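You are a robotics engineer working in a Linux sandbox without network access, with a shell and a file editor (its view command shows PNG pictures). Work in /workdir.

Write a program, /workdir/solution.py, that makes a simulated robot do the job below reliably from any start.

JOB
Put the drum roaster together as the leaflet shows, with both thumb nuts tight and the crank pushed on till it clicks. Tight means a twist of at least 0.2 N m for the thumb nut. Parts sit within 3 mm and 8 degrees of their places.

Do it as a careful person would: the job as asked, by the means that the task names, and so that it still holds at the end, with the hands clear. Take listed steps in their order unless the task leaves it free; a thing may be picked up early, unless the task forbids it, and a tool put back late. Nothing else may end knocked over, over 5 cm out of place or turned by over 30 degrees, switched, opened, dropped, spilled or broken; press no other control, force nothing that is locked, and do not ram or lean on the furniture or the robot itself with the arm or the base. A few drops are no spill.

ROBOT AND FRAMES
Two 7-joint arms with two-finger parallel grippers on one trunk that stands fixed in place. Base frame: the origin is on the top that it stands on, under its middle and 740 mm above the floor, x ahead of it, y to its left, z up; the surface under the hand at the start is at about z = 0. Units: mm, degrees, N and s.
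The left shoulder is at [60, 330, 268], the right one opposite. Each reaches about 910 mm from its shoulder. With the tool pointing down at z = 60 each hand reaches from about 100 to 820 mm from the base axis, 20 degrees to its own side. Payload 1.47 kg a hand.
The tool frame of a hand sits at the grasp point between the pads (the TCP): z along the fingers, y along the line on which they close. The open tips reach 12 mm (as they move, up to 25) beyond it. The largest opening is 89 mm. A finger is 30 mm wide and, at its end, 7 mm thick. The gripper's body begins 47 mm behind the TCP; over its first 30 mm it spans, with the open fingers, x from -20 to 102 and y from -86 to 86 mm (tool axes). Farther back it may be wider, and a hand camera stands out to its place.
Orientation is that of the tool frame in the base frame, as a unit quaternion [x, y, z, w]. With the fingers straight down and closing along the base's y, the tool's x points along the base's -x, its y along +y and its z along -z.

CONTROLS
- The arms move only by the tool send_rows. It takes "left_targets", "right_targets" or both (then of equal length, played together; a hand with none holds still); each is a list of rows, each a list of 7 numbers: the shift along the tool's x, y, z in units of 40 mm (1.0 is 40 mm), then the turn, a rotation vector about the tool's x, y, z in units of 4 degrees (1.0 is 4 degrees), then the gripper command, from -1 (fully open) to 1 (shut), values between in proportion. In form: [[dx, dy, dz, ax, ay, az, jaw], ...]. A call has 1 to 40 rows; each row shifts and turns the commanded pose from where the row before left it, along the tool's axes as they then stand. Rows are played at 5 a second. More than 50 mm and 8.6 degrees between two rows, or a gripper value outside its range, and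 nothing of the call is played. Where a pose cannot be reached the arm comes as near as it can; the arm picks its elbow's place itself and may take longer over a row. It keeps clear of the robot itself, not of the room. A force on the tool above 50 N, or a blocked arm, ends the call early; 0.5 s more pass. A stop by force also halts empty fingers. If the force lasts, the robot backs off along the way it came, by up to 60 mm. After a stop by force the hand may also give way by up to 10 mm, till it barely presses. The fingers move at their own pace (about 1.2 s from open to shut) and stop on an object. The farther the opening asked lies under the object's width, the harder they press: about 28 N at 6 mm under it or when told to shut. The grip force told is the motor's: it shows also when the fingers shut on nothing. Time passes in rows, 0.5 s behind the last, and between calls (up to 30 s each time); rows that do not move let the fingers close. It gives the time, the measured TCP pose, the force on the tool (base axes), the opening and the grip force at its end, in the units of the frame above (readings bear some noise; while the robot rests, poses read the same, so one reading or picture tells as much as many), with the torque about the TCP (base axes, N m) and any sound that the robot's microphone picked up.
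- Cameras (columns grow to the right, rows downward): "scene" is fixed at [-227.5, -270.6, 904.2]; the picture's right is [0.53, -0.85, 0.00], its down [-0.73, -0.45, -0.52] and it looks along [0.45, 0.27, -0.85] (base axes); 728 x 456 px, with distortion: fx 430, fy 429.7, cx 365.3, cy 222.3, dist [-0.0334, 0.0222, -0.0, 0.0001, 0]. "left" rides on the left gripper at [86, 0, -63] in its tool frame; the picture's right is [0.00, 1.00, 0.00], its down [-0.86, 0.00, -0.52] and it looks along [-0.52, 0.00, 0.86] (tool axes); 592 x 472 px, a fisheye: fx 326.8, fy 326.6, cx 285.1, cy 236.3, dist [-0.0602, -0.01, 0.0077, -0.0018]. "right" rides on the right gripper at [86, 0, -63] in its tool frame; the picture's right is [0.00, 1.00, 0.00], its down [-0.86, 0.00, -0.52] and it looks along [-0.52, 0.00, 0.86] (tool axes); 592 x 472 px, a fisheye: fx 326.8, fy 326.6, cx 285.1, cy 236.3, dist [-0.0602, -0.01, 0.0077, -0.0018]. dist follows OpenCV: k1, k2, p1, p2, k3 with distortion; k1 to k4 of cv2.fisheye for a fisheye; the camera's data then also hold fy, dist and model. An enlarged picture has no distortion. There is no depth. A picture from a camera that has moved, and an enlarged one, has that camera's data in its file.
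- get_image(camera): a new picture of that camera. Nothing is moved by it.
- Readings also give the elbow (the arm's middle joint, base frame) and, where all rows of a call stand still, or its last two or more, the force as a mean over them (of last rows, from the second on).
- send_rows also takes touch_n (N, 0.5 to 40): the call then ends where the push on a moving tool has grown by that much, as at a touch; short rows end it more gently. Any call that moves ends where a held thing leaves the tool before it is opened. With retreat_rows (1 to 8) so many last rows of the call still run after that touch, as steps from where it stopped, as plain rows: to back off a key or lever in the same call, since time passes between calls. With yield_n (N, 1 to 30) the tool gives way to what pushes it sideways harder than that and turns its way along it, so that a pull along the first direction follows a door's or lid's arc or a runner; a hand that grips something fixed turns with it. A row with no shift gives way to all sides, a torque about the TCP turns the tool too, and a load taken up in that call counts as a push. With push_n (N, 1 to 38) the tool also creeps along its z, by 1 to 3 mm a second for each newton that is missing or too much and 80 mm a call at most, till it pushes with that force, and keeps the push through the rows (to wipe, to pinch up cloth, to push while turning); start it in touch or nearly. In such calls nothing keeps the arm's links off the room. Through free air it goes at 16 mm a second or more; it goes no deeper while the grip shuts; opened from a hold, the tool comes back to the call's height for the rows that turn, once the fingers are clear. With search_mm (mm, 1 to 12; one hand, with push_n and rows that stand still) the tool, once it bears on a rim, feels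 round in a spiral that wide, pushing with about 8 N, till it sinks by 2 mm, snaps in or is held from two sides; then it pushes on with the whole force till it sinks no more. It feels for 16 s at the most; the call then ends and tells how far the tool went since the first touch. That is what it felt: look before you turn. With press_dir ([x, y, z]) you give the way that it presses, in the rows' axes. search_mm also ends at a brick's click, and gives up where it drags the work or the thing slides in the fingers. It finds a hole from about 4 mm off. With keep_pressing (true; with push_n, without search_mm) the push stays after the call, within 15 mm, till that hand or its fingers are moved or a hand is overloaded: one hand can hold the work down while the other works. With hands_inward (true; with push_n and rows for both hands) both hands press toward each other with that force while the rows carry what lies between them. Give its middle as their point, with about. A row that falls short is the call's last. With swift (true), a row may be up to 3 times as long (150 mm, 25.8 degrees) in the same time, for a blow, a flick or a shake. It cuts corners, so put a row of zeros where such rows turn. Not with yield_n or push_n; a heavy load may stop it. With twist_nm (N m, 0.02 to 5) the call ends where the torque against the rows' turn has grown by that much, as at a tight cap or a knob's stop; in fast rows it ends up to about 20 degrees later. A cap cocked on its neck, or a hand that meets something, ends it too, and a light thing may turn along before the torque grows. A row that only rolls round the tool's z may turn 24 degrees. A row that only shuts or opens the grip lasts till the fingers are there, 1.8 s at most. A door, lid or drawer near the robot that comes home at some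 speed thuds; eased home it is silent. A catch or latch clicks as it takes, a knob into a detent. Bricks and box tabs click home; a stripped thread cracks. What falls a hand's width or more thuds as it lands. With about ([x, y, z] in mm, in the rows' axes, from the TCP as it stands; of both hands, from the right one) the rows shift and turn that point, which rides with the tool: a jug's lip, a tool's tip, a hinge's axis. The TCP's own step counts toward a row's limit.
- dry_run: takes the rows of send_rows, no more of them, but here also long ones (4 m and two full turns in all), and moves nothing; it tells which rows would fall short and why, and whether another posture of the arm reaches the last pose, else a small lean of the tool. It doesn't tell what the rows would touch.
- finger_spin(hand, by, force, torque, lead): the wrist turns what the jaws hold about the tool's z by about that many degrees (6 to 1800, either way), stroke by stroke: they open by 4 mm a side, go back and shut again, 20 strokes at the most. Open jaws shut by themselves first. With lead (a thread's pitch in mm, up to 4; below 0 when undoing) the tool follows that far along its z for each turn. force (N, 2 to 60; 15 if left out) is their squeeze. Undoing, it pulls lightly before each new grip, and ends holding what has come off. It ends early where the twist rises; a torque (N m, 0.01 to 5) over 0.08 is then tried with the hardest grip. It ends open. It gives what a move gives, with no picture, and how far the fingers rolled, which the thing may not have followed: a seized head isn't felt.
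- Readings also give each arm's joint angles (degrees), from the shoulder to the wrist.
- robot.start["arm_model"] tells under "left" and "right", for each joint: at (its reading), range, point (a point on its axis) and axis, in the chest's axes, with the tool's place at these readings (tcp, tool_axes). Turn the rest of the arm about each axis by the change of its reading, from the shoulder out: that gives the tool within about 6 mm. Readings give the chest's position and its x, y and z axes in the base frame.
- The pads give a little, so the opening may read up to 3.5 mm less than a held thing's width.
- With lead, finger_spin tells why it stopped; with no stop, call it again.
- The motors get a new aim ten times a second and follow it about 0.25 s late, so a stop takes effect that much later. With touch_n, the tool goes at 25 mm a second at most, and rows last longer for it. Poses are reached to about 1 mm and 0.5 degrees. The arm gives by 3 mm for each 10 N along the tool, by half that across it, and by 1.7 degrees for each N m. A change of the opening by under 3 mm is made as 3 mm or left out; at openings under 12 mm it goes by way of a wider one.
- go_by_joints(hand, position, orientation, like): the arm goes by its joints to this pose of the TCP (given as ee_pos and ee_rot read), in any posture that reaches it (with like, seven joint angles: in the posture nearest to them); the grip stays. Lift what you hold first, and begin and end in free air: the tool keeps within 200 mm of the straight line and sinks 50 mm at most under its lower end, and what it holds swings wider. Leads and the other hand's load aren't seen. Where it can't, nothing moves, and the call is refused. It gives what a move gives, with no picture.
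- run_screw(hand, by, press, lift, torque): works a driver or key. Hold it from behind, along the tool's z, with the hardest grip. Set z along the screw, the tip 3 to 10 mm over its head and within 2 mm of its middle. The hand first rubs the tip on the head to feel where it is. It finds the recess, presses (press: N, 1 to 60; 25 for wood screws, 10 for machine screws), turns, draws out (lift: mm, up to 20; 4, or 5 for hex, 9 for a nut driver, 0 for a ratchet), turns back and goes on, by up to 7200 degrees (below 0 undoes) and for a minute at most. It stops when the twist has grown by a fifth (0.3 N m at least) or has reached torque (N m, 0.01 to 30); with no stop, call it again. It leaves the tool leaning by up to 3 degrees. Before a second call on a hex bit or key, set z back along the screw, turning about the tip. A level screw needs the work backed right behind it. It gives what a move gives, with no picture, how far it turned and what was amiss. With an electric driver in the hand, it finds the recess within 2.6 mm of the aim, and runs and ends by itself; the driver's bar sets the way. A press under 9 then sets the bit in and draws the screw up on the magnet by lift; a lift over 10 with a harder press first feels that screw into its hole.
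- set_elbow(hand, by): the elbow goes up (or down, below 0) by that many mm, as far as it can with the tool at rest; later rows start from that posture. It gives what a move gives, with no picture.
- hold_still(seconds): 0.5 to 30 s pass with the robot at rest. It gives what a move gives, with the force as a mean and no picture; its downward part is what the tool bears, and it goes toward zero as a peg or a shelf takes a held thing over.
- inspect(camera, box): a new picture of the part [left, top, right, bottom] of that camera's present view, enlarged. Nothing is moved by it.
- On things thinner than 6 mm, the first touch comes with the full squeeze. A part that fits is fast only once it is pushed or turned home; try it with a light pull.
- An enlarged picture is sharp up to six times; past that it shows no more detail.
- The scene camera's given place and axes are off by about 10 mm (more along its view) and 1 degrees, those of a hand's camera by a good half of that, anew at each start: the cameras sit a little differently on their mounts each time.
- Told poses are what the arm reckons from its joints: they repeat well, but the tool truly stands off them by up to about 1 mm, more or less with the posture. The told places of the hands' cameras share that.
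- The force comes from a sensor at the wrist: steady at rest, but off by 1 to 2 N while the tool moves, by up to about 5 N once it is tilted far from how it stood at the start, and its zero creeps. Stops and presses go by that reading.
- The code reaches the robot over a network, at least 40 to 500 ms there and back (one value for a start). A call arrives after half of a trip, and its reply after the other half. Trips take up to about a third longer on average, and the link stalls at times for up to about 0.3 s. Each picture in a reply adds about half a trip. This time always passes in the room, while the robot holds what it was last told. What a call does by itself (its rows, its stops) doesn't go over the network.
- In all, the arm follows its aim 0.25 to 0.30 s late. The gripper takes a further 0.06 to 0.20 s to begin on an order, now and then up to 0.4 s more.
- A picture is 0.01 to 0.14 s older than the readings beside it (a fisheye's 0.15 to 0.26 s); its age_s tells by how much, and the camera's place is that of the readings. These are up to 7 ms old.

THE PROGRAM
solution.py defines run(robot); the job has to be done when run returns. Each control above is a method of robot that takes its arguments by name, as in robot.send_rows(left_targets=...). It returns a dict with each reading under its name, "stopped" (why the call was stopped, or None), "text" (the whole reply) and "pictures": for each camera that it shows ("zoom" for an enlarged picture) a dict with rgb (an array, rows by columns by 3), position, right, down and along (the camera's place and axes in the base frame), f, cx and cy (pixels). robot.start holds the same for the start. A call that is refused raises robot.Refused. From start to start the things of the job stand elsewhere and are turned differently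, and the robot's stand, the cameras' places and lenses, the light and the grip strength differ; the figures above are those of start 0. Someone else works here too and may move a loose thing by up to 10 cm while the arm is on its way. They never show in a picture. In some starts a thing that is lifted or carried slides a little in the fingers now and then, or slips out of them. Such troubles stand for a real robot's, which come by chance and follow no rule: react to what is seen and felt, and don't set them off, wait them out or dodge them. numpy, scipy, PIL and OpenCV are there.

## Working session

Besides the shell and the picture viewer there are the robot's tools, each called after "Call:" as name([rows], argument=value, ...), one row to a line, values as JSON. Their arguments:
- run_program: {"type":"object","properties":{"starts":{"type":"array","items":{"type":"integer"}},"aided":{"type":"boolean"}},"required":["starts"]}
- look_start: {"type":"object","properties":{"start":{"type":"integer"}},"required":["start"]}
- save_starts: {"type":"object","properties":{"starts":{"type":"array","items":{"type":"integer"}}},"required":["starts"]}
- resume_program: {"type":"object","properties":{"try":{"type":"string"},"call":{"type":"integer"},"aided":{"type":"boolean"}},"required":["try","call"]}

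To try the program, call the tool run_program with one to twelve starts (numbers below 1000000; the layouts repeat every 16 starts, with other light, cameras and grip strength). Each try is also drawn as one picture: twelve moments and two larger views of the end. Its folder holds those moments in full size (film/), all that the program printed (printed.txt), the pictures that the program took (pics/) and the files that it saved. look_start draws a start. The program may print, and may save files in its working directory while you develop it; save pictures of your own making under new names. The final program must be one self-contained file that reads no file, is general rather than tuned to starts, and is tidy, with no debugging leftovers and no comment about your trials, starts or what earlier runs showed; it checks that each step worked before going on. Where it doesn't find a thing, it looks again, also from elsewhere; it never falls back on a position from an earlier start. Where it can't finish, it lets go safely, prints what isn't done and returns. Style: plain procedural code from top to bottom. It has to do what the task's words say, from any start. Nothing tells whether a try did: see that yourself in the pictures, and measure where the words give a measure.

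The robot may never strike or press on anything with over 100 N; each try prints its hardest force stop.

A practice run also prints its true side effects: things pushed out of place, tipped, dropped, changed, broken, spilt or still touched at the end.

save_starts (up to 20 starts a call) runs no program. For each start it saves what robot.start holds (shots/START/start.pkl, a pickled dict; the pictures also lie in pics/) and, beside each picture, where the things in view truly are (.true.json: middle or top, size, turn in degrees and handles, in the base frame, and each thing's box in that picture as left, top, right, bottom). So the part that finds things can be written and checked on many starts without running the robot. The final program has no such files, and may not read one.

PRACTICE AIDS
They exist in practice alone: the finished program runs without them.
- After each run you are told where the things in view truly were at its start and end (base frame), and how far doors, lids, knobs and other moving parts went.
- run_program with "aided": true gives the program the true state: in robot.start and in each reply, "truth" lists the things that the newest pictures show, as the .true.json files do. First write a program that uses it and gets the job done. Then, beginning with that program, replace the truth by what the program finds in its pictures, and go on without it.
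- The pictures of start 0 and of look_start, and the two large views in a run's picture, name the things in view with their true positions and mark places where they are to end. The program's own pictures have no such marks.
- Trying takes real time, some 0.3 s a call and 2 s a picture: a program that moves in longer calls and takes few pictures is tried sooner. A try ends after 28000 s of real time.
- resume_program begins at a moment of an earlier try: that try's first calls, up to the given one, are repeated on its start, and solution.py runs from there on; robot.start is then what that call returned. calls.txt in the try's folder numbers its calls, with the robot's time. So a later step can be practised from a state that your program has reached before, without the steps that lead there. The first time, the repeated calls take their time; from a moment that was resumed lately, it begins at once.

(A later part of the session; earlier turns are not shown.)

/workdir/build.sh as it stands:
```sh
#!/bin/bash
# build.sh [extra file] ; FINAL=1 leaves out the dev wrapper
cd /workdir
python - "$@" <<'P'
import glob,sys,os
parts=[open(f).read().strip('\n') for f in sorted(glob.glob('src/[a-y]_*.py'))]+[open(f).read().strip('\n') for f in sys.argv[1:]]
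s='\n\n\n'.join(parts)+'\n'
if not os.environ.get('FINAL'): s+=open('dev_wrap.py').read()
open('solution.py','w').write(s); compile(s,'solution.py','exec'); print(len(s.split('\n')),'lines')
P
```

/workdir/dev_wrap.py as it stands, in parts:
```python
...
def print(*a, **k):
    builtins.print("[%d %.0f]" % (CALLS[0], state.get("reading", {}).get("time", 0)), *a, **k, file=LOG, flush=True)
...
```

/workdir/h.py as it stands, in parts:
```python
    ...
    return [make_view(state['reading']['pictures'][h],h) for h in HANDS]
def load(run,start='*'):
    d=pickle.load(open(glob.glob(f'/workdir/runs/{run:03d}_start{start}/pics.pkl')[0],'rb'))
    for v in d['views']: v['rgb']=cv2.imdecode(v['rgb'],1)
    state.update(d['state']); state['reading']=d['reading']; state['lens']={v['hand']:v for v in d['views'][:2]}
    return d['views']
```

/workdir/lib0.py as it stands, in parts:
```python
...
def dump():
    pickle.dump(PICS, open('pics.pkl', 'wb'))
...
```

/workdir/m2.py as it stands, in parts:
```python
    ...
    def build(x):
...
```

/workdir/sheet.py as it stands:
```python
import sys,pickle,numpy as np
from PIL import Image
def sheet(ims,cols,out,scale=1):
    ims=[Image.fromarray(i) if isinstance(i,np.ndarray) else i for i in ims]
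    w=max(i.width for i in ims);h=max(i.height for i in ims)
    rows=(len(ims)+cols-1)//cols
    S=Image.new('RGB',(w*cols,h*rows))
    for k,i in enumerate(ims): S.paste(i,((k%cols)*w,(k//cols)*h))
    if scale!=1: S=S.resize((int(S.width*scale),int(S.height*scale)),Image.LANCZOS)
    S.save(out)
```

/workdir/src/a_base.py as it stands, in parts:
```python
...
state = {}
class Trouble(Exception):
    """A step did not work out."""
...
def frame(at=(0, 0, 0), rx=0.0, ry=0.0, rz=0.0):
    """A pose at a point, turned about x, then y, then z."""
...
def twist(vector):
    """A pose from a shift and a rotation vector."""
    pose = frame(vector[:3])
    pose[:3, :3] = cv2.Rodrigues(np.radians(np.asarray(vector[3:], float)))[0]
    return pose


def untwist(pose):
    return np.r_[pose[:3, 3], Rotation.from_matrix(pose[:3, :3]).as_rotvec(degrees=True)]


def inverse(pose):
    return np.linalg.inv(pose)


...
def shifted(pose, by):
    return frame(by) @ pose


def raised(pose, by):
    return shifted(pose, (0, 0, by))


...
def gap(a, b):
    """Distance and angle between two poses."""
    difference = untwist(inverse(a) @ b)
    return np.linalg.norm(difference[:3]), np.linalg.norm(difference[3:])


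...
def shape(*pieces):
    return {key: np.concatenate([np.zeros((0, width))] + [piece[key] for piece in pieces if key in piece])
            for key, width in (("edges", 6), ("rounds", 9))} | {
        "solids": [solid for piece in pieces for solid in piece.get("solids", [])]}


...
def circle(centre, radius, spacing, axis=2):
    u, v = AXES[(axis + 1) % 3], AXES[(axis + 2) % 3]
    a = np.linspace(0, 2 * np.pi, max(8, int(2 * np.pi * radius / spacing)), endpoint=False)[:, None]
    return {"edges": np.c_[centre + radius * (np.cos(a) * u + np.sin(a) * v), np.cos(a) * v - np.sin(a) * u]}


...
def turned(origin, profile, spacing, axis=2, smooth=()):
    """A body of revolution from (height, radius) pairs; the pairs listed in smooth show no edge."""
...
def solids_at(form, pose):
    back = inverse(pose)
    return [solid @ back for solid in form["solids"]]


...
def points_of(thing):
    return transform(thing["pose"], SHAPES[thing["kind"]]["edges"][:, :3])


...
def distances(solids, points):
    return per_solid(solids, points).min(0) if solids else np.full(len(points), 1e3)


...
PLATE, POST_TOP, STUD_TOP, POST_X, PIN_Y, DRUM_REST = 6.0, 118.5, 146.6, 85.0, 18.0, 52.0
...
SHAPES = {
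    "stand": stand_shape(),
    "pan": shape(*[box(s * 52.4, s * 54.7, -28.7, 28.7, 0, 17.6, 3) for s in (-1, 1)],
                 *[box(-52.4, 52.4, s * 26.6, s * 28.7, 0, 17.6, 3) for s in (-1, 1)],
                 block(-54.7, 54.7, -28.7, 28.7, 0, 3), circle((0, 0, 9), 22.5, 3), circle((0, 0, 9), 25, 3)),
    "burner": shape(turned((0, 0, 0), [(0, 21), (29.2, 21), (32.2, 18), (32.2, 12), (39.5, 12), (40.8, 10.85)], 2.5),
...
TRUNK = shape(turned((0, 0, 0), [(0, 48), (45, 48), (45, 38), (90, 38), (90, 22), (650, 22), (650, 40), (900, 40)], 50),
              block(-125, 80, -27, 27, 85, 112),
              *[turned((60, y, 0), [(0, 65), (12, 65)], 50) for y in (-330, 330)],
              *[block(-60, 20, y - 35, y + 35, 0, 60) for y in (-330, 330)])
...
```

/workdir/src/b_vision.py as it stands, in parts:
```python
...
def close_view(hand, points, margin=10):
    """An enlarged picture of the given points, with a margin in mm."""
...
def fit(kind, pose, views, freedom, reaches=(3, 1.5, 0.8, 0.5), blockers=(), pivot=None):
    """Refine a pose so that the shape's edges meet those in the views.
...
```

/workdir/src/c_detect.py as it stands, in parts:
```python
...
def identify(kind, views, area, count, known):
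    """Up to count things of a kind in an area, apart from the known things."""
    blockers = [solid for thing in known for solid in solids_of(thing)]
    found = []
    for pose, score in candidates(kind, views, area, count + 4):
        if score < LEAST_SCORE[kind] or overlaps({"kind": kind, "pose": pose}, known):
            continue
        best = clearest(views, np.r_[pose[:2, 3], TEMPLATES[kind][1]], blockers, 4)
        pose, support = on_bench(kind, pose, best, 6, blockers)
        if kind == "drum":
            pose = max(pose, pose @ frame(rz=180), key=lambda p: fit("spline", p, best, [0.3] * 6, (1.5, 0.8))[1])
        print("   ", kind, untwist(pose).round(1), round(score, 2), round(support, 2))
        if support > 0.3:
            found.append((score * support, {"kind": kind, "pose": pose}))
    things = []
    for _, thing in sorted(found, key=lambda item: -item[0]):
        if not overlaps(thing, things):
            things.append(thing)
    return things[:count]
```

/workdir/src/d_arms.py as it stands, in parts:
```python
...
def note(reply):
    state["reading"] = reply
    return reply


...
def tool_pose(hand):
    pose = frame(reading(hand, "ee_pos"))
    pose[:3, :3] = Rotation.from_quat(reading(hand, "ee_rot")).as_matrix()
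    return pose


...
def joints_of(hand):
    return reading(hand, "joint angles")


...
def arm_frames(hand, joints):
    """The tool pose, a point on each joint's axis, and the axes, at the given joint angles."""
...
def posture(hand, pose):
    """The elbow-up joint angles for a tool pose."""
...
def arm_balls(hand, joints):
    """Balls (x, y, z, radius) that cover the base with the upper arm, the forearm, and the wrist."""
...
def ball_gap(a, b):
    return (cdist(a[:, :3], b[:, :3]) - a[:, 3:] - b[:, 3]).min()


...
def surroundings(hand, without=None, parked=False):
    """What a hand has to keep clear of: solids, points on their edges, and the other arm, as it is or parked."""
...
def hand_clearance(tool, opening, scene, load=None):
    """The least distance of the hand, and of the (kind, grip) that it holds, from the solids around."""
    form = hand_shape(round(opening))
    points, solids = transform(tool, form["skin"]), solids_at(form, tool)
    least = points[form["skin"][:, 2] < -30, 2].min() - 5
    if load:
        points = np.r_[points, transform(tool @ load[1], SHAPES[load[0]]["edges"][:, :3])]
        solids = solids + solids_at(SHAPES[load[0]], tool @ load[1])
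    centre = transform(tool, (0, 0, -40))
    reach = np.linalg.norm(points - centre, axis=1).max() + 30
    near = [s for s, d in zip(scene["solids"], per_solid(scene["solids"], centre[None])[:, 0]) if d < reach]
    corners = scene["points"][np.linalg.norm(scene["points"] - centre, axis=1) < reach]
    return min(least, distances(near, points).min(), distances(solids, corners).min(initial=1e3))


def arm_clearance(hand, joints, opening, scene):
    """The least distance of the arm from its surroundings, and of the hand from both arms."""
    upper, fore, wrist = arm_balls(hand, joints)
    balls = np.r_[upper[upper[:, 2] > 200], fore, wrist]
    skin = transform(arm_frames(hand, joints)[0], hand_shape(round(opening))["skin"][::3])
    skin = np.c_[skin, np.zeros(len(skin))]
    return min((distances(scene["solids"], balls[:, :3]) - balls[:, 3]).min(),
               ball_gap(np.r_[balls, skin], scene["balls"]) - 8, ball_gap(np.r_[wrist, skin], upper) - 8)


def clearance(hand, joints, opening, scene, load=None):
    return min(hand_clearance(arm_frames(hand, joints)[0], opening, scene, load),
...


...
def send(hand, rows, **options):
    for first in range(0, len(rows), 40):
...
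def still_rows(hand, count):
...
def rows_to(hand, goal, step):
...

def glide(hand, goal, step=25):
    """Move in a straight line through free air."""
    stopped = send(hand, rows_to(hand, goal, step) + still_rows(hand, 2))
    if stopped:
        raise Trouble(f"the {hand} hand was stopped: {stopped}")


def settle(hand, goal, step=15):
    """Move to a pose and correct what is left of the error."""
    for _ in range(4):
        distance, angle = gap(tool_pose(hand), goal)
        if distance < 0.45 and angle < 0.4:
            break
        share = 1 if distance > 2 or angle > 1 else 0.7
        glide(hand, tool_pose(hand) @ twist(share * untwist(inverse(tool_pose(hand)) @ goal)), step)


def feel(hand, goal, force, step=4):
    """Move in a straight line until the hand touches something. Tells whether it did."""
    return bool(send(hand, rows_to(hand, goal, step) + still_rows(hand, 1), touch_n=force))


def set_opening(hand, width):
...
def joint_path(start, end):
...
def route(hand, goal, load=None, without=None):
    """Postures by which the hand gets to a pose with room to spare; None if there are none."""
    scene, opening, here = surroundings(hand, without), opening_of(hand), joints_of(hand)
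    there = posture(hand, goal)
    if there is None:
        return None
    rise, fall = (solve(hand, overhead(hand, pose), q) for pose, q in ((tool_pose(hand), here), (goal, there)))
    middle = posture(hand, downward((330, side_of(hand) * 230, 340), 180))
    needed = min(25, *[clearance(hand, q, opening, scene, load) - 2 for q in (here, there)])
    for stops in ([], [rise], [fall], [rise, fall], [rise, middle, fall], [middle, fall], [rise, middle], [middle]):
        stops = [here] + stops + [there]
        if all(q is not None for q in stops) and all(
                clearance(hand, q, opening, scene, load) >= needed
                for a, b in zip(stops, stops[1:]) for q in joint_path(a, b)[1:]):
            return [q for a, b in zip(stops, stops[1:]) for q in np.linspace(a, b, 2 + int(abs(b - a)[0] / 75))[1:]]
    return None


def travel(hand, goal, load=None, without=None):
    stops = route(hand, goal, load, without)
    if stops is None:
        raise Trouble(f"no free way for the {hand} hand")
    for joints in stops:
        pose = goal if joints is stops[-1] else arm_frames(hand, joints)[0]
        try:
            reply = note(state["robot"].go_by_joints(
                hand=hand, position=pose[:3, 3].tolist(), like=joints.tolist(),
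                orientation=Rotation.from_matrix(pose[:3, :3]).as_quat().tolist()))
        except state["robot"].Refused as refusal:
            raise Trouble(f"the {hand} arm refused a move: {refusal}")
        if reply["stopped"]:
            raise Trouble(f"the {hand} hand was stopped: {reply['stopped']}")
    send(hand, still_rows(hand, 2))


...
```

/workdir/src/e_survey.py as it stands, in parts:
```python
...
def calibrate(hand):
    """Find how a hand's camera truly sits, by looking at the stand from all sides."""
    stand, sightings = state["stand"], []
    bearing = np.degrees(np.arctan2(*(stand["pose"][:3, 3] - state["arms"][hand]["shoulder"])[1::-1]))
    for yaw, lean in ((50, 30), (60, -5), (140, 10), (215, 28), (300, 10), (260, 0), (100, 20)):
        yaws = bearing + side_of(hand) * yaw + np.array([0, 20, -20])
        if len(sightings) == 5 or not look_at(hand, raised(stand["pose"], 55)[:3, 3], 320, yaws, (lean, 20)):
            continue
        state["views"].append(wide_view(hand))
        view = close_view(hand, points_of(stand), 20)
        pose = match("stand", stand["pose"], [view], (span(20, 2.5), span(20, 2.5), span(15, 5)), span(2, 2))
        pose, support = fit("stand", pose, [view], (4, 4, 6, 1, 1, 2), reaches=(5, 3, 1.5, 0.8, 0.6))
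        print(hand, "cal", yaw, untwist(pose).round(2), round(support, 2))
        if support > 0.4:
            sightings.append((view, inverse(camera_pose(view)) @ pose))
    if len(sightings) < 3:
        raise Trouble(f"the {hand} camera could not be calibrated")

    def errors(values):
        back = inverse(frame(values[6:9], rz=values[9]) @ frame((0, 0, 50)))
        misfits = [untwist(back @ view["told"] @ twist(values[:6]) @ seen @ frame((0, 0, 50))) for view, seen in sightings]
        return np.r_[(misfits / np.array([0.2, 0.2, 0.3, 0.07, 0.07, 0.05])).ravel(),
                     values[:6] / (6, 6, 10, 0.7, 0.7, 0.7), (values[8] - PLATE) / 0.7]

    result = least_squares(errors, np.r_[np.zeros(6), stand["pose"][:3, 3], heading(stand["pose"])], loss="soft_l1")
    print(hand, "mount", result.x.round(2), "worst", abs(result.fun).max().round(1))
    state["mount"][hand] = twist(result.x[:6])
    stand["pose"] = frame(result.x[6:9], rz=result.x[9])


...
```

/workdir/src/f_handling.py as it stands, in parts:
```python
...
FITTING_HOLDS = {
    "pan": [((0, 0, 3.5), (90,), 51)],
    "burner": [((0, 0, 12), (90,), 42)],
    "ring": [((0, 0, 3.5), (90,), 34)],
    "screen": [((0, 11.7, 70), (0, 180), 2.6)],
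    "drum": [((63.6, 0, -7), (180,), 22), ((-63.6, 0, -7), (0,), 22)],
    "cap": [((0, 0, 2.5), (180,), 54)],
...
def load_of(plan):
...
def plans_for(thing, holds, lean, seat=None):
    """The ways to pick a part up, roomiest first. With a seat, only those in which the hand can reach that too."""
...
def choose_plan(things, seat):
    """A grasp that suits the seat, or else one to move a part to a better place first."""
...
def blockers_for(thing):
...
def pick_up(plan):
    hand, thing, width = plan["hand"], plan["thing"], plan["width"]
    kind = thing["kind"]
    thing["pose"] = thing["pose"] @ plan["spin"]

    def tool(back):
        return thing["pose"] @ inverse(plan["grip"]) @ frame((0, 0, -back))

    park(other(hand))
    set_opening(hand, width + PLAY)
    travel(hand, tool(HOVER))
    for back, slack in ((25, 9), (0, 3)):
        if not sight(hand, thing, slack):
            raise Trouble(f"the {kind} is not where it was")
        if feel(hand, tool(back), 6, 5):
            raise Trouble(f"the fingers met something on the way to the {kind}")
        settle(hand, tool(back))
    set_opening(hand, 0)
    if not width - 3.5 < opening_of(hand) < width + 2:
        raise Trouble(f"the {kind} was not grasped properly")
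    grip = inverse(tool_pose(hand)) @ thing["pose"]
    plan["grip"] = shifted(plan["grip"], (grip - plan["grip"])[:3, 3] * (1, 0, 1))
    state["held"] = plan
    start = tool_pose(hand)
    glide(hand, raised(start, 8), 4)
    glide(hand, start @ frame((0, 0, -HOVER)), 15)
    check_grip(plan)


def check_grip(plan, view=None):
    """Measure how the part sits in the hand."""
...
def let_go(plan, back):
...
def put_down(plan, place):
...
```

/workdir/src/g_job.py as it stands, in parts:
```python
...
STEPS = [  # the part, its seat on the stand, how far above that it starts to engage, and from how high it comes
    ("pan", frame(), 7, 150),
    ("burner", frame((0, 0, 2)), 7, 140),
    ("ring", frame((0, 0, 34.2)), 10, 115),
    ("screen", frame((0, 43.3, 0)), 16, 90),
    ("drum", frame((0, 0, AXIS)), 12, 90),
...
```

```bash
cd /workdir && cat > /tmp/a.py <<'E'
exec(open('h.py').read())
V=load(8,11); state['failed']=[]
th=[t for t in state['things'] if t['kind']=='screen'][0]
print(untwist(th['pose']), joints_of('left'), joints_of('right'))
seat=state['stand']['pose']@STEPS[3][1]
for p in plans_for(th,FITTING_HOLDS['screen'],0,seat):
    h=p['hand']; goal=th['pose']@inverse(p['grip'])@frame((0,0,-70))
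    print(h,p['merit'],untwist(goal),posture(h,goal))
    if h=='right':
        st=route(h,goal); print(st)
        sc=surroundings(h)
        for a,b in zip([joints_of(h)]+st,st):
            for q in joint_path(a,b)[::3]:
                up,fo,wr=arm_balls(h,q); B=np.r_[fo,wr]
                print(q.round(), arm_frames(h,q)[0][:3,3].round(), round(ball_gap(B,sc['balls'])), round((distances(TRUNK['solids'],B[:,:3])-B[:,3]).min()), round(clearance(h,q,15,sc)))
E
time python /tmp/a.py
```

```text
[154.6  163.72  -0.01   0.12  -0.05 -56.34] [-43.2 -17.2  -1.4 106.5  -0.5  90.9   0.6] [  36.8  -15.1    1.   125.6    0.5   69.8 -148.9]
right 12.617537607898148 [ 164.06  169.97  164.9  -158.57   84.93   -0.07] [ 78.29  11.41   0.   113.64  -0.1   54.84 134.69]
[array([ 78.29,  11.41,   0.  , 113.64,  -0.1 ,  54.84, 134.69])]
[  37.  -15.    1.  126.    0.   70. -149.] [373. -86. 270.] 331 171 81
[  41.  -12.    1.  124.    0.   68. -120.] [364. -55. 262.] 308 160 81
[ 45. -10.   1. 123.   0.  67. -90.] [352. -24. 253.] 283 150 74
[ 50.  -7.   1. 122.   0.  65. -61.] [337.   6. 244.] 258 138 65
[ 54.  -4.   1. 121.   0.  64. -32.] [319.  35. 233.] 233 125 55
[ 58.  -1.   0. 119.   0.  62.  -2.] [298.  63. 223.] 208 110 62
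[ 63.   1.   0. 118.   0.  61.  27.] [274.  90. 211.] 179 93 72
[ 67.   4.   0. 117.   0.  59.  56.] [248. 115. 200.] 142 75 67
[ 71.   7.   0. 116.   0.  57.  86.] [218. 137. 187.] 104 57 49
[ 75.  10.   0. 114.  -0.  56. 115.] [187. 158. 174.] 67 50 42
real	0m0.844s
user	0m1.040s
sys	0m0.104s
```

```bash
cd /workdir && cat > x2.py <<'E'
def run(robot):
    import pickle
    d = pickle.load(open('/workdir/runs/008_start11/pics.pkl', 'rb'))
    state.update(d['state']); note(robot.start)
    state.update(robot=robot, failed=[], jaw={'left': -1.0, 'right': 0.66})
    h = 'right'
    a, b = joints_of(h), np.array([78.29, 11.41, 0., 113.64, -0.1, 54.84, 134.69])
    for q in list(np.linspace(a, b, 11)[[5, 7, 8, 9, 10]]):
        pose = arm_frames(h, q)[0]
        try:
            note(robot.go_by_joints(hand=h, position=pose[:3, 3].tolist(), like=q.tolist(), orientation=Rotation.from_matrix(pose[:3, :3]).as_quat().tolist()))
        except robot.Refused as e:
            print(q, e)
            print(robot.dry_run(right_targets=rows_to(h, pose, 25))["text"])
    goal = arm_frames(h, b)[0]
    for dz in (0, -35, -70):
        r = robot.dry_run(right_targets=rows_to(h, raised(goal, dz), 25))
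        print({k: v for k, v in r.items() if k != 'pictures'})
    glide(h, goal)
    print(joints_of(h), state['reading']['text'])
    p = robot.get_image(camera='scene')
E
./build.sh x2.py; tail -3 runs/008_start11/calls.txt
```

```text
1349 lines
202 353.5 s inspect
203 355.5 s send_rows
204 356.9 s go_by_joints
```

Call:
resume_program(try="008_start11", call=204)

```text
start 11: the program ran to its end; ended at 369 s after 11 calls; force stops 0; side effects: none; picture: runs/009_start11/film.png
truly, at the start (base frame, mm): chaff pan middle [139.0, -184.0, 9.0], turned 33.0 degrees; spirit burner middle [466.0, 59.0, 21.0], turned -100.0 degrees; flame ring middle [323.0, 110.0, 9.0], turned -150.0 degrees; wind screen middle [155.0, 164.0, 48.0], turned -56.0 degrees; roasting drum middle [391.0, -308.0, 52.0], turned -84.0 degrees; bearing cap middle [392.0, 298.0, 7.0], turned -17.0 degrees; bearing cap middle [122.0, -9.0, 7.0], turned 129.0 degrees; thumb nut middle [238.0, -61.0, 7.0], turned 171.0 degrees; thumb nut middle [265.0, 81.0, 7.0], turned 163.0 degrees; roaster crank middle [477.0, -412.0, 11.0], turned -110.0 degrees; drum rest middle [382.0, -309.0, 6.0], turned -84.0 degrees; leaflet middle [637.0, -22.0, 133.0], turned -85.0 degrees
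truly, at the end (base frame, mm): chaff pan middle [374.0, -86.0, 15.0], turned 96.0 degrees; spirit burner middle [375.0, -86.0, 30.0], turned 17.0 degrees; flame ring middle [375.0, -85.0, 51.0], turned -33.0 degrees; wind screen middle [155.0, 164.0, 48.0], turned -56.0 degrees; roasting drum middle [391.0, -308.0, 52.0], turned -84.0 degrees; bearing cap middle [392.0, 298.0, 7.0], turned -17.0 degrees; bearing cap middle [122.0, -9.0, 7.0], turned 129.0 degrees; thumb nut middle [238.0, -61.0, 7.0], turned 171.0 degrees; thumb nut middle [265.0, 81.0, 7.0], turned 163.0 degrees; roaster crank middle [477.0, -412.0, 11.0], turned -110.0 degrees; wooden crank grip middle [223.0, 385.0, 19.0], turned -83.0 degrees; mill crank middle [345.0, 399.0, 15.0], turned 7.0 degrees; grounds drawer middle [238.0, 482.0, 22.0], turned -83.0 degrees; burr spindle middle [380.0, 509.0, 67.0], turned -83.0 degrees; leaflet middle [559.0, 691.0, 133.0], turned -83.0 degrees; drilled block middle [380.0, 509.0, 10.0], turned -83.0 degrees
```

```bash
cd /workdir && cut -c1-600 runs/009_start11/log.txt; cat runs/009_start11/calls.txt | tail -12
```

```text
[1 357]    . go_b r 0  [301.1, 58.8, 224.7] F [-0.2, 0.1, -0.2] T [0.0, -0.05, 0.02] w 15.1 [ 51  -2   7 120   0  62  -7] [ 58  -2   0 120   0  62  -7]   
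[2 361]    . go_b r 0  [253.6, 109.7, 202.0] F [-0.5, -0.1, -0.4] T [0.01, -0.08, 0.02] w 15.1 [ 54   4  12 117  -1  60  50] [ 66   3   0 117   0  59  50]   
[3 363]    . go_b r 0  [226.0, 131.9, 190.3] F [-0.2, 0.1, -0.2] T [0.0, -0.05, 0.01] w 15.1 [ 67   6   3 116   0  58  78] [ 70   6   0 116   0  58  78]   
[4 364]    . go_b r 0  [195.9, 152.4, 177.5] F [0.0, 0.2, -0.1] T [-0.03, -0.01, 0.02] w 14.9 [ 70   9   4 115  -1  56 107] [ 74   9   0 115   0  56 106]   
[4 366]   ! go_by_joints refused it found no way there; nothing moved
[4 366] [ 78.29  11.41   0.   113.64  -0.1   54.84 134.69] it found no way there; nothing moved
[5 366] right hand would fall short: row 4 (row 4: the arm would meet the other arm; short by 6.0 mm and 4.0 degrees; no clear posture reaches the last pose from here; it does with the tool turned by [8.0, -12.0, 0.0] degrees about the base axes)
[6 366] {'stopped': None, 'text': 'right hand would fall short: row 4 (row 4: the arm would meet the other arm; short by 6.0 mm and 4.0 degrees; no clear posture reaches the last pose from here; it does with the tool turned by [8.0, -12.0, 0.0] degrees about the base axes)', 'right hand would fall short': 'row 4 (row 4: the arm would meet the other arm; short by 6.0 mm and 4.0 degrees; no clear posture reaches the last pose from here; it does with the tool turned by [8.0, -12.0, 0.0] degrees about the base axes)'}
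[7 366] {'stopped': None, 'text': 'every row is in reach', 'every row is in reach': ''}
[8 366] {'stopped': None, 'text': 'every row is in reach', 'every row is in reach': ''}
[9 366]    . send r 6  [169.4, 167.1, 167.7] F [-0.1, 0.0, -0.1] T [0.01, -0.05, 0.02] w 15.1     
[9 369] [ 73.7  11.    4.1 113.7  -1.   55.4 130.6] time: 368.7
left_ee_pos: [328.9, 598.9, 397.9]
left_ee_rot: [0.924, 0.383, -0.002, 0.0]
left_wrist_force: [0.0, -0.2, -0.4]
left_torque: [0.03, 0.0, -0.02]
left_grip_width: 47.2
left_grip_force: 0.1
left_joint angles: [-43.2, -17.2, -1.4, 106.5, -0.5, 90.9, 0.6]
left_elbow: [32.1, 306.1, 563.0]
right_ee_pos: [169.4, 167.1, 167.7]
right_ee_rot: [0.898, -0.441, 0.001, 0.0]
right_wrist_force: [-0.1, 0.0, -0.1]
right_torque: [0.01, -0.05, 0.02]
right_grip_width: 15.1
right_grip_force: 0.1
right_joint angles: [73.7, 11.0, 4.1, 113.7, -1.0, 55.4, 130.6]
right_elbow: [87.2, -226.0, 545.9]
right hand out of reach, approached as far as the arm can: row 4 (row 4: the arm would meet the other arm; short by 6.0 mm and 4.0 degrees)
right joints allow a turn about the tool's z of: [10.0, 0.0]
chest position: [-0.0, -0.1, 268.0]
chest axes: [[1.0, 0.0, 0.0], [0.0, 1.0, 0.0], [0.0, 0.0, 1.0]]
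203 355.5 s send_rows
204 356.9 s go_by_joints
205 360.6 s go_by_joints
206 362.7 s go_by_joints
207 364.2 s go_by_joints
208 365.8 s go_by_joints
209 366.3 s dry_run
210 366.6 s dry_run
211 366.8 s dry_run
212 367.1 s dry_run
213 368.7 s send_rows
214 369.0 s get_image
```

```bash
cd /workdir && cat > /tmp/a.py <<'E'
exec(open('h.py').read())
V=load(8,8); C={v['call']:v for v in V}
S=state['stand']['pose']
def burner(r,h1,h2,r2,rn,h3,h4,r4,rw,hw):
    return shape(turned((0, 0, 0), [(0, r), (h1, r), (h2, r2), (h2, rn), (h3, rn), (h4, r4)], 2.5), circle((0, 0, hw), rw, 2.5))
P0=frame((459,-10,0))
for p in ([21,29.2,32.2,18,12,39.5,40.8,10.85,7.9,41],[21,30,33,18,12,40.5,42,10.8,7.9,42.1],[21,30,33,18,12,40.8,42,10.8,8,42.2],[21,29.6,32.6,18,12,40.1,41.4,10.8,7.9,41.6]):
    SHAPES['burner']=burner(*p); print(p)
    for c,P in ((108,P0),(113,P0),(137,frame((332,10.5,9.3)))):
        q,s=fit('burner',P,[C[c]],(3,3,3,.1,.1,.01),reaches=(3,1.5,.8,.5,.3)); print(untwist(inverse(P)@q),round(s,2))
E
python /tmp/a.py; sed -n '222,245p' runs/008_start8/log.txt | cut -c1-200; grep -m1 'stopped in' runs/008_start8/log.txt
```

```text
[21, 29.2, 32.2, 18, 12, 39.5, 40.8, 10.85, 7.9, 41]
[-0.51 -0.21  0.58 -0.03 -0.03 -0.  ] 0.76
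[-0.2  -0.26  0.66 -0.03 -0.02 -0.  ] 0.73
[-0.31 -0.26 -0.19  0.01 -0.02 -0.  ] 0.77
[21, 30, 33, 18, 12, 40.5, 42, 10.8, 7.9, 42.1]
[-0.47 -0.24 -0.27 -0.04 -0.06 -0.  ] 0.65
[-0.03 -0.33 -0.45 -0.   -0.03 -0.  ] 0.56
[-0.31 -0.25 -1.03  0.01 -0.06 -0.  ] 0.7
[21, 30, 33, 18, 12, 40.8, 42, 10.8, 8, 42.2]
[-0.48 -0.23 -0.22 -0.03 -0.06 -0.  ] 0.63
[ 0.04 -0.36 -0.6   0.02 -0.04  0.  ] 0.53
[-0.31 -0.25 -1.01  0.01 -0.05 -0.  ] 0.66
[21, 29.6, 32.6, 18, 12, 40.1, 41.4, 10.8, 7.9, 41.6]
[-0.46 -0.24  0.09 -0.05 -0.07 -0.  ] 0.7
[-0.19 -0.26  0.21 -0.02 -0.02 -0.  ] 0.65
[-0.29 -0.26 -0.63  0.   -0.06 -0.  ] 0.73
[204 290]    . go_b l 0  [196.3, -191.8, 139.8] F [0.2, 0.6, 0.3] T [-0.1, 0.02, 0.01] w 34.0 [  77   18   -2  108    0   53 -106] [  75   18    0  108    0   53 -106]   
[205 292]    . send l 2  [196.3, -191.8, 139.9] F [0.0, 0.9, 0.3] T [-0.14, -0.01, 0.0] w 34.0     
[206 293]   sight drum [-0.41  0.48 -0.03 -0.    0.05  0.45] 0.44
[207 293]    . send l 10 {'touch_n': 6} [195.2, -191.0, 94.7] F [0.3, 0.6, 0.4] T [-0.1, 0.03, 0.0] w 34.0     
[208 296]    . send l 3  [195.6, -192.0, 95.8] F [0.1, 0.4, 0.1] T [-0.06, 0.01, 0.0] w 34.0     
[209 297]    . send l 3  [195.6, -192.0, 94.7] F [-0.1, 0.3, 0.6] T [-0.07, 0.03, 0.0] w 34.0     
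[210 298]    . send l 3  [195.5, -190.9, 95.6] F [0.1, 0.4, 0.1] T [-0.07, 0.01, 0.0] w 34.0     
[211 300]    . send l 3  [195.6, -192.1, 94.7] F [-0.2, 0.6, 0.4] T [-0.12, 0.01, 0.0] w 34.0     
[212 301]   sight drum [ 0.51  0.33 -0.23  0.   -0.01  0.01] 0.5
[213 301]    . send l 6 {'touch_n': 6} [195.8, -191.3, 70.2] F [-1.9, 0.6, 0.9] T [-0.13, -0.08, -0.03] w 34.0     
[214 303]    . send l 3  [196.9, -190.7, 70.1] F [-0.5, 0.3, 0.7] T [-0.09, -0.02, -0.01] w 34.0     
[215 304]    . send l 3  [196.1, -191.1, 70.0] F [0.2, 0.6, 0.3] T [-0.1, 0.01, 0.01] w 34.0     
[216 305]    . send l 3  [196.0, -191.1, 70.1] F [0.0, 0.5, 0.5] T [-0.09, -0.01, 0.0] w 34.0     
[217 306]    . send l 3  [196.0, -191.2, 70.1] F [0.3, 0.6, 0.3] T [-0.1, 0.05, -0.01] w 22.0     
[218 308]    . send l 4  [195.7, -191.6, 77.4] F [0.4, 0.7, -3.8] T [-0.11, 0.33, 0.0] w 22.0     
[219 310]    . send l 7  [195.7, -190.6, 140.2] F [-0.1, 0.7, -4.0] T [-0.09, 0.25, 0.0] w 22.0     
[220 312]   grip drum [-2.43 -0.26 -0.31 -0.    0.58 -0.23] 0.67
[220 312] Traceback (most recent call last):
  File "solution.py", line 1325, in run
    _run(Spy(robot))
    ~~~~^^^^^^^^^^^^
  File "solution.py", line 1287, in run
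    fit_part(*step)
    ~~~~~~~~^^^^^^^
[100 144]    . send r 9 {'touch_n': 5} [333.7, 11.2, 32.5] F [0.6, -0.2, 0.0] T [0.02, 0.04, 0.01] w 49.2   stopped in row 9 (right hand): the force on the tool changed by as much as was asked; the commanded pose now lies on the row's line, as far along as the tool got  
```

```bash
cd /workdir && python - <<'E'
p='src/d_arms.py'; s=open(p).read()
s=s.replace('''ball_gap(np.r_[balls, skin], scene["balls"]) - 8,''','''ball_gap(np.r_[balls, skin], scene["balls"]) - 45,''')
s=s.replace('''        solids = solids + solids_at(SHAPES[load[0]], tool @ load[1])
''','''        solids = solids + solids_at(SHAPES[load[0]], tool @ load[1])
        least = min(least, (cdist(points[::4], scene["balls"][:, :3]) - scene["balls"][:, 3]).min() - 10)
''')
a=s.index('def glide('); b=s.index('def feel(')
s=s[:a]+'''def glide(hand, goal, step=25):
    """Move in a straight line through free air."""
    stopped = send(hand, rows_to(hand, goal, step) + still_rows(hand, 2))
    if stopped or gap(tool_pose(hand), goal)[0] > 8:
        raise Trouble(f"the {hand} hand did not get through: {stopped or 'out of reach'}")


def settle(hand, goal, step=15):
    """Move to a pose, unless the hand is there, and correct what is left of the error."""
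    for _ in range(3):
        error = untwist(inverse(tool_pose(hand)) @ goal)
        if abs(error[:3]).max() < 0.65 and abs(error[3:]).max() < 0.4:
            break
        glide(hand, tool_pose(hand) @ twist(error * (1 if abs(error).max() > 1.5 else 0.6)), step)


'''+s[b:]
a=s.index('    needed = min(25'); b=s.index('def travel(')
s=s[:a]+'''    at_ends = min(clearance(hand, q, opening, scene, load) - 2 for q in (here, there))
    best, most_room = None, min(8, at_ends)
    for stops in ([], [rise], [fall], [rise, fall], [rise, middle, fall], [middle, fall], [rise, middle], [middle]):
        if any(q is None for q in stops):
            continue
        stops, room = [here] + stops + [there], 1e3
        for q in np.concatenate([joint_path(a, b)[1:] for a, b in zip(stops, stops[1:])]):
            room = min(room, clearance(hand, q, opening, scene, load))
            if room <= most_room:
                break
        else:
            best, most_room = stops, room + 1
            if room >= min(25, at_ends):
                break
    return best and [q for a, b in zip(best, best[1:]) for q in np.linspace(a, b, 2 + int(abs(b - a)[0] / 75))[1:]]


'''+s[b:]
open(p,'w').write(s)

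p='src/f_handling.py'; s=open(p).read()
s=s.replace('((0, 0, 3.5), (90,), 51)','((0, 0, 4.5), (90,), 50)').replace('((0, 0, 3.5), (90,), 34)','((0, 0, 3.5), (90,), 34.8)')
s=s.replace('[((63.6, 0, -7), (180,), 22), ((-63.6, 0, -7), (0,), 22)]','[((67, 0, -6), (180,), 22), ((-67, 0, -6), (0,), 22)]')
s=s.replace('''        settle(hand, tool(back))
    set_opening(hand, 0)''','''    if kind == "drum":
        glide(hand, tool(0) @ frame((-5.5, 0, 0)), 2)
        grip = inverse(tool_pose(hand)) @ thing["pose"]
        thing["pose"] = tool_pose(hand) @ shifted(grip, (-63 - grip[0, 3], 0, 0))
    set_opening(hand, 0)''')
open(p,'w').write(s)

p='src/e_survey.py'; s=open(p).read()
s=s.replace('''    stand["pose"] = frame(result.x[6:9], rz=result.x[9])''','''    stand["pose"] = stand[hand] = frame(result.x[6:9], rz=result.x[9])''')
open(p,'w').write(s)
E
cat > src/g_job.py <<'E'
# ---------------------------------------------------------------- the assembly

AXIS = POST_TOP + 0.5
STEPS = [  # the part, its seat on the stand, how far from that it starts to engage, and from how high it comes
    ("pan", frame(), 7, 150),
    ("burner", frame((0, 0, 3)), 7, 140),
    ("ring", frame((0, 0, 36)), 10, 115),
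    ("screen", frame((0, 43.3, 0)), 16, 90),
    ("drum", frame((0, 0, AXIS)), 12, 90),
    ("cap", frame((-POST_X, 0, POST_TOP), rz=180), 28.5, 70),
    ("cap", frame((POST_X, 0, POST_TOP)), 28.5, 70),
    ("nut", frame((-POST_X, PIN_Y, POST_TOP + 14), rz=-90), 14.5, 60),
    ("nut", frame((POST_X, PIN_Y, POST_TOP + 14), rz=90), 14.5, 60),
    ("crank", frame((101.5, 0, AXIS)), 16, 50),
]


def seat_tool(plan, seat, offset):
    return state["stand"]["pose"] @ frame(offset) @ seat @ inverse(plan["grip"])


def offset_from(plan, seat):
    return (inverse(state["stand"]["pose"]) @ tool_pose(plan["hand"]) @ plan["grip"] - seat)[:3, 3]


def along_stand(hand, offset):
    return shifted(tool_pose(hand), state["stand"]["pose"][:3, :3] @ offset)


def line_up(plan, seat, offset):
    """Bring the held part to an offset from its seat, and measure it and the stand in one picture."""
    hand, thing, stand = plan["hand"], plan["thing"], state["stand"]
    if gap(tool_pose(hand), seat_tool(plan, seat, offset))[0] > 3:
        glide(hand, seat_tool(plan, seat, offset), 15)
    thing["pose"] = tool_pose(hand) @ plan["grip"]
    view = close_view(hand, np.r_[points_of(thing), points_of(thing | {"pose": stand["pose"] @ seat})], 25)
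    check_grip(plan, view)
    pose, support = fit("stand", stand[hand], [view], (0.7, 0.7, 0.5, 0.01, 0.01, 0.1), (2, 1.2, 0.8, 0.5),
                        blockers_for(stand), stand[hand] @ frame(seat[:3, 3]))
    print("  stand", untwist(inverse(stand[hand]) @ pose).round(2), round(support, 2))
    stand["pose"] = pose if support > 0.3 else stand[hand]


def lower_into(plan, seat, entry):
    hand = plan["hand"]
    line_up(plan, seat, (0, 0, entry + 12))
    settle(hand, seat_tool(plan, seat, (0, 0, entry + 3)))
    feel(hand, raised(tool_pose(hand), -entry - 8), 5, 2)
    print("  seated", offset_from(plan, seat))


def lay_drum(plan, seat, entry):
    hand = plan["hand"]
    line_up(plan, seat, (0, 0, entry + 22))
    settle(hand, seat_tool(plan, seat, (0, 0, entry + 3)))
    away = np.sign(inverse(plan["grip"])[0, 3]) * -1
    print("  a", feel(hand, seat_tool(plan, seat, (0, 0, 7.5)), 3, 1), offset_from(plan, seat))
    glide(hand, along_stand(hand, (1.8 * away, 0, 0)), 1)
    print("  b", feel(hand, raised(tool_pose(hand), -11), 4, 1), offset_from(plan, seat))
    glide(hand, along_stand(hand, (-1.8 * away, 0, 0)), 1)
    print("  seated", offset_from(plan, seat))


def screw_on(plan, seat, entry):
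    hand = plan["hand"]
    lower_into(plan, seat, entry)
    for _ in range(8):
        note(state["robot"].finger_spin(hand=hand, by=1800, lead=1.0, torque=0.3))
        print("  spun", offset_from(plan, seat), state["reading"]["text"])
        close_view(hand, points_of(plan["thing"] | {"pose": state["stand"]["pose"] @ seat}), 25)
        if state["reading"]["stopped"] or offset_from(plan, seat)[2] < 0.5:
            break


def push_on(plan, seat, entry):
    hand = plan["hand"]
    line_up(plan, seat, (entry + 14, 0, 0))
    settle(hand, seat_tool(plan, seat, (entry + 3, 0, 0)))
    print("  a", feel(hand, along_stand(hand, (-entry - 6, 0, 0)), 5, 1), offset_from(plan, seat))
    close_view(hand, points_of(plan["thing"] | {"pose": state["stand"]["pose"] @ seat}), 25)
    print("  b", feel(hand, along_stand(hand, (-entry - 6, 0, 0)), 35, 0.7), offset_from(plan, seat))
    print(state["reading"]["text"])
    close_view(hand, points_of(plan["thing"] | {"pose": state["stand"]["pose"] @ seat}), 25)


def inspect_seat(hand, thing, seat):
    thing["pose"] = state["stand"]["pose"] @ seat
    view = close_view(hand, points_of(thing))
    pose, support = fit(thing["kind"], thing["pose"], [view], (2, 2, 2, 3, 3, 3), blockers=blockers_for(thing))
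    print("  inspect", thing["kind"], untwist(inverse(thing["pose"]) @ pose).round(2), round(support, 2))


def fit_part(kind, seat, entry, height):
    while not state.get("held") or "place" in state["held"]:
        things = [thing for thing in state["things"] if thing["kind"] == kind and not thing.get("seated")]
        plan = choose_plan(things, state["stand"]["pose"] @ seat)
        print(kind, plan["hand"], plan["width"], round(plan["merit"]), "place" in plan)
        pick_up(plan)
        if "place" in plan:
            put_down(plan, plan["place"])
    plan = state["held"]
    snapshot()
    state["stand"]["pose"] = state["stand"][plan["hand"]]
    above = ((entry + 14) * (kind == "crank"), 0, height)
    travel(plan["hand"], seat_tool(plan, seat, above), load_of(plan), plan["thing"])
    line_up(plan, seat, above)
    {"drum": lay_drum, "nut": screw_on, "crank": push_on}.get(kind, lower_into)(plan, seat, entry)
    let_go(plan, height)
    inspect_seat(plan["hand"], plan["thing"], seat)
    plan["thing"]["seated"] = True
E
cat > x1.py <<'E'
def run(robot):
    begin(robot)
    for i, step in enumerate(STEPS):
        if i >= sum(bool(t.get("seated")) for t in state["things"]):
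            snapshot()
            fit_part(*step)
E
cat > dev_wrap.py <<'E'


# ---- dev only
import pickle, time, traceback, builtins, os
np.set_printoptions(precision=2, suppress=True, linewidth=200)
LOG = open("log.txt", "w")
VIEWS, SNAPS = [], {}
def print(*a, **k):
    builtins.print("[%d %.0f]" % (CALLS[0], state.get("reading", {}).get("time", 0)), *a, **k, file=LOG, flush=True)
CALLS = [0, None]
class Spy:
    def __init__(self, robot):
        self.r, self.start, self.Refused = robot, robot.start, robot.Refused
    def __getattr__(self, name):
        def call(**k):
            try:
                r = getattr(self.r, name)(**k)
            except self.Refused as e:
                print("  !", name, "refused", e, k.get("position"), k.get("like")); raise
            CALLS[0] += 1
            if r.get("truth"): CALLS[1] = r["truth"]
            h = k.get("hand") or ("left" if "left_targets" in k else "right")
            if name not in ("get_image", "inspect", "dry_run"):
                extra = [l[:250] for l in r["text"].split("\n") if not l.startswith(("time:", "left_", "right_", "chest")) and "joints allow" not in l]
                print("   .", name[:4], h[0], len(k.get(h + "_targets", [])), {a: b for a, b in k.items() if a not in (h + "_targets", "hand", "position", "orientation", "like")} or "",
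                      r[h + "_ee_pos"], "F", r[h + "_wrist_force"], "T", r[h + "_torque"], "w", r[h + "_grip_width"], np.round(r[h + "_joint angles"]).astype(int) if name[0] in "gf" else "",
                      np.round(k["like"]).astype(int) if "like" in k else "", *[e.replace("the force on the tool changed by as much as was asked; the commanded pose now lies on the row's line, as far along as the tool got", "touch") for e in extra])
            return r
        return call
_make_view = make_view
def make_view(picture, hand):
    v = _make_view(picture, hand)
    v["id"] = len(VIEWS)
    VIEWS.append(dict(v, call=CALLS[0], truth=CALLS[1]))
    return v
def snapshot():
    keep = {k: v for k, v in state.items() if k not in ("robot", "views", "lens", "reading")}
    keep["reading"] = {k: v for k, v in state["reading"].items() if k != "pictures"}
    keep["view ids"] = [v["id"] for v in state["views"]]
    SNAPS[CALLS[0]] = pickle.dumps(keep)
    print("SNAP")
_begin = begin
def begin(robot):
    if not RESUME:
        return _begin(robot)
    d = pickle.load(open("/workdir/runs/%s/pics.pkl" % RESUME[0], "rb"))
    CALLS[0] = RESUME[1]
    SNAPS.update({c: s for c, s in d["snaps"].items() if c <= RESUME[1]})
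    for v in d["views"]:
        if v["call"] <= RESUME[1]:
            VIEWS.append(dict(v, rgb=cv2.imdecode(v["rgb"], 1)))
    state.update(pickle.loads(d["snaps"][RESUME[1]]))
    state.update(robot=robot, views=[dict(VIEWS[i]) for i in state["view ids"]], lens={v["hand"]: dict(v) for v in VIEWS[:2]})
    if "left_ee_pos" in robot.start:
        note(robot.start)
_run = run
def run(robot):
    try:
        _run(Spy(robot))
    except Exception:
        traceback.print_exc(limit=-2); print(traceback.format_exc())
    snapshot()
    for v in VIEWS:
        v["rgb"] = cv2.imencode(".png", v["rgb"])[1]
    pickle.dump(dict(views=VIEWS, snaps=SNAPS), open("pics.pkl", "wb"))
E
python - <<'E'
s=open('/workdir/build.sh').read()
s=s.replace("s+=open('dev_wrap.py').read()","s+=open('dev_wrap.py').read()+'RESUME = %r\\n'%((os.environ['R'].split(':')[0],int(os.environ['R'].split(':')[1])) if os.environ.get('R') else None,)")
open('/workdir/build.sh','w').write(s)
s=open('/workdir/h.py').read()
a=s.index('def load(')
s=s[:a]+'''def load(run,start='*',call=None):
    d=pickle.load(open(glob.glob(f'/workdir/runs/{run:03d}_start{start}/pics.pkl')[0],'rb'))
    for v in d['views']: v['rgb']=cv2.imdecode(v['rgb'],1)
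    if 'snaps' in d:
        state.update(pickle.loads(d['snaps'][max(c for c in d['snaps'] if call is None or c<=call)])); state['views']=[d['views'][i] for i in state['view ids']]
    else:
        state.update(d['state']); state['reading']=d['reading']
    state['lens']={v['hand']:v for v in d['views'][:2]}
    return d['views']
def show(V,calls,cols=3,scale=0.7,out='/workdir/v/a.png'):
    ims=[]
    for v in V:
        if v['call'] in calls:
            im=v['rgb'].copy(); cv2.putText(im,str(v['call']),(5,25),0,.8,(255,255,0),2); ims.append(im)
    sheet(ims,cols,out,scale)
'''
open('/workdir/h.py','w').write(s)
E
cat > show.py <<'E'
exec(open('/workdir/h.py').read())
a=sys.argv
calls=[c for x in a[3].split(',') for c in (range(int(x.split('-')[0]),int(x.split('-')[-1])+1))]
show(load(int(a[1]),a[2]),calls,int(a[4]) if len(a)>4 else 3,float(a[5]) if len(a)>5 else 0.6)
E
./build.sh x1.py
```

```text
1408 lines
```

Call:
run_program(starts=[8,11], aided=true)

```text
start 8: the program ran to its end; ended at 782 s after 386 calls; force stops 0; side effects: none; picture: runs/010_start8/film.png
truly, at the start (base frame, mm): chaff pan middle [163.0, 174.0, 9.0], turned 1.0 degrees; spirit burner middle [459.0, -10.0, 21.0], turned 58.0 degrees; flame ring middle [106.0, -97.0, 9.0], turned 78.0 degrees; wind screen middle [423.0, 266.0, 48.0], turned -101.0 degrees; roasting drum middle [269.0, -193.0, 52.0], turned -91.0 degrees; bearing cap middle [141.0, 88.0, 7.0], turned 180.0 degrees; bearing cap middle [202.0, 254.0, 7.0], turned -84.0 degrees; thumb nut middle [328.0, 173.0, 7.0], turned -128.0 degrees; thumb nut middle [350.0, 218.0, 7.0], turned 162.0 degrees; roaster crank middle [193.0, -326.0, 11.0], turned 106.0 degrees; leaflet middle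 [600.0, -43.0, 133.0], turned -95.0 degrees; drum rest middle [260.0, -193.0, 6.0], turned -91.0 degrees
truly, at the end (base frame, mm): chaff pan middle [333.0, 11.0, 15.0], turned -94.0 degrees; spirit burner middle [333.0, 12.0, 30.0], turned 84.0 degrees; flame ring middle [333.0, 11.0, 51.0], turned -75.0 degrees; wind screen middle [376.0, 8.0, 54.0], turned -94.0 degrees; roasting drum middle [332.0, 4.0, 125.0], turned -4.0 degrees; bearing cap middle [339.0, 96.0, 132.0], turned 86.0 degrees; bearing cap middle [327.0, -72.0, 141.0], turned -102.0 degrees; thumb nut middle [401.0, -167.0, 7.0], turned -9.0 degrees; thumb nut middle [357.0, 95.0, 146.0], turned 100.0 degrees; roaster crank middle [317.0, -118.0, 99.0], turned 176.0 degrees; drum rest middle [260.0, -194.0, 6.0], turned -91.0 degrees; leaflet middle [600.0, -43.0, 133.0], turned -95.0 degrees

start 11: the program ran to its end; ended at 936 s after 390 calls; force stops 0; side effects: none; picture: runs/010_start11/film.png
truly, at the start (base frame, mm): chaff pan middle [139.0, -184.0, 9.0], turned 33.0 degrees; spirit burner middle [466.0, 59.0, 21.0], turned -100.0 degrees; flame ring middle [323.0, 110.0, 9.0], turned -150.0 degrees; wind screen middle [155.0, 164.0, 48.0], turned -56.0 degrees; roasting drum middle [391.0, -308.0, 52.0], turned -84.0 degrees; bearing cap middle [392.0, 298.0, 7.0], turned -17.0 degrees; bearing cap middle [122.0, -9.0, 7.0], turned 129.0 degrees; thumb nut middle [238.0, -61.0, 7.0], turned 171.0 degrees; thumb nut middle [265.0, 81.0, 7.0], turned 163.0 degrees; roaster crank middle [477.0, -412.0, 11.0], turned -110.0 degrees; drum rest middle [382.0, -309.0, 6.0], turned -84.0 degrees; leaflet middle [637.0, -22.0, 133.0], turned -85.0 degrees
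truly, at the end (base frame, mm): chaff pan middle [374.0, -87.0, 15.0], turned 97.0 degrees; spirit burner middle [374.0, -86.0, 30.0], turned 16.0 degrees; flame ring middle [374.0, -85.0, 51.0], turned -33.0 degrees; wind screen middle [417.0, -81.0, 54.0], turned -83.0 degrees; roasting drum middle [374.0, -93.0, 125.0], turned 7.0 degrees; bearing cap middle [364.0, -1.0, 132.0], turned 97.0 degrees; bearing cap middle [382.0, -239.0, 7.0], turned -23.0 degrees; thumb nut middle [382.0, 1.0, 146.0], turned 166.0 degrees; thumb nut middle [401.0, -168.0, 147.0], turned -44.0 degrees; roaster crank middle [388.0, -215.0, 98.0], turned -174.0 degrees; drum rest middle [382.0, -309.0, 6.0], turned -85.0 degrees; leaflet middle [637.0, -22.0, 133.0], turned -85.0 degrees; burr spindle middle [380.0, 509.0, 67.0], turned -83.0 degrees; leaflet middle [559.0, 691.0, 133.0], turned -83.0 degrees; drilled block middle [380.0, 509.0, 10.0], turned -83.0 degrees; grounds drawer middle [238.0, 482.0, 22.0], turned -83.0 degrees
```

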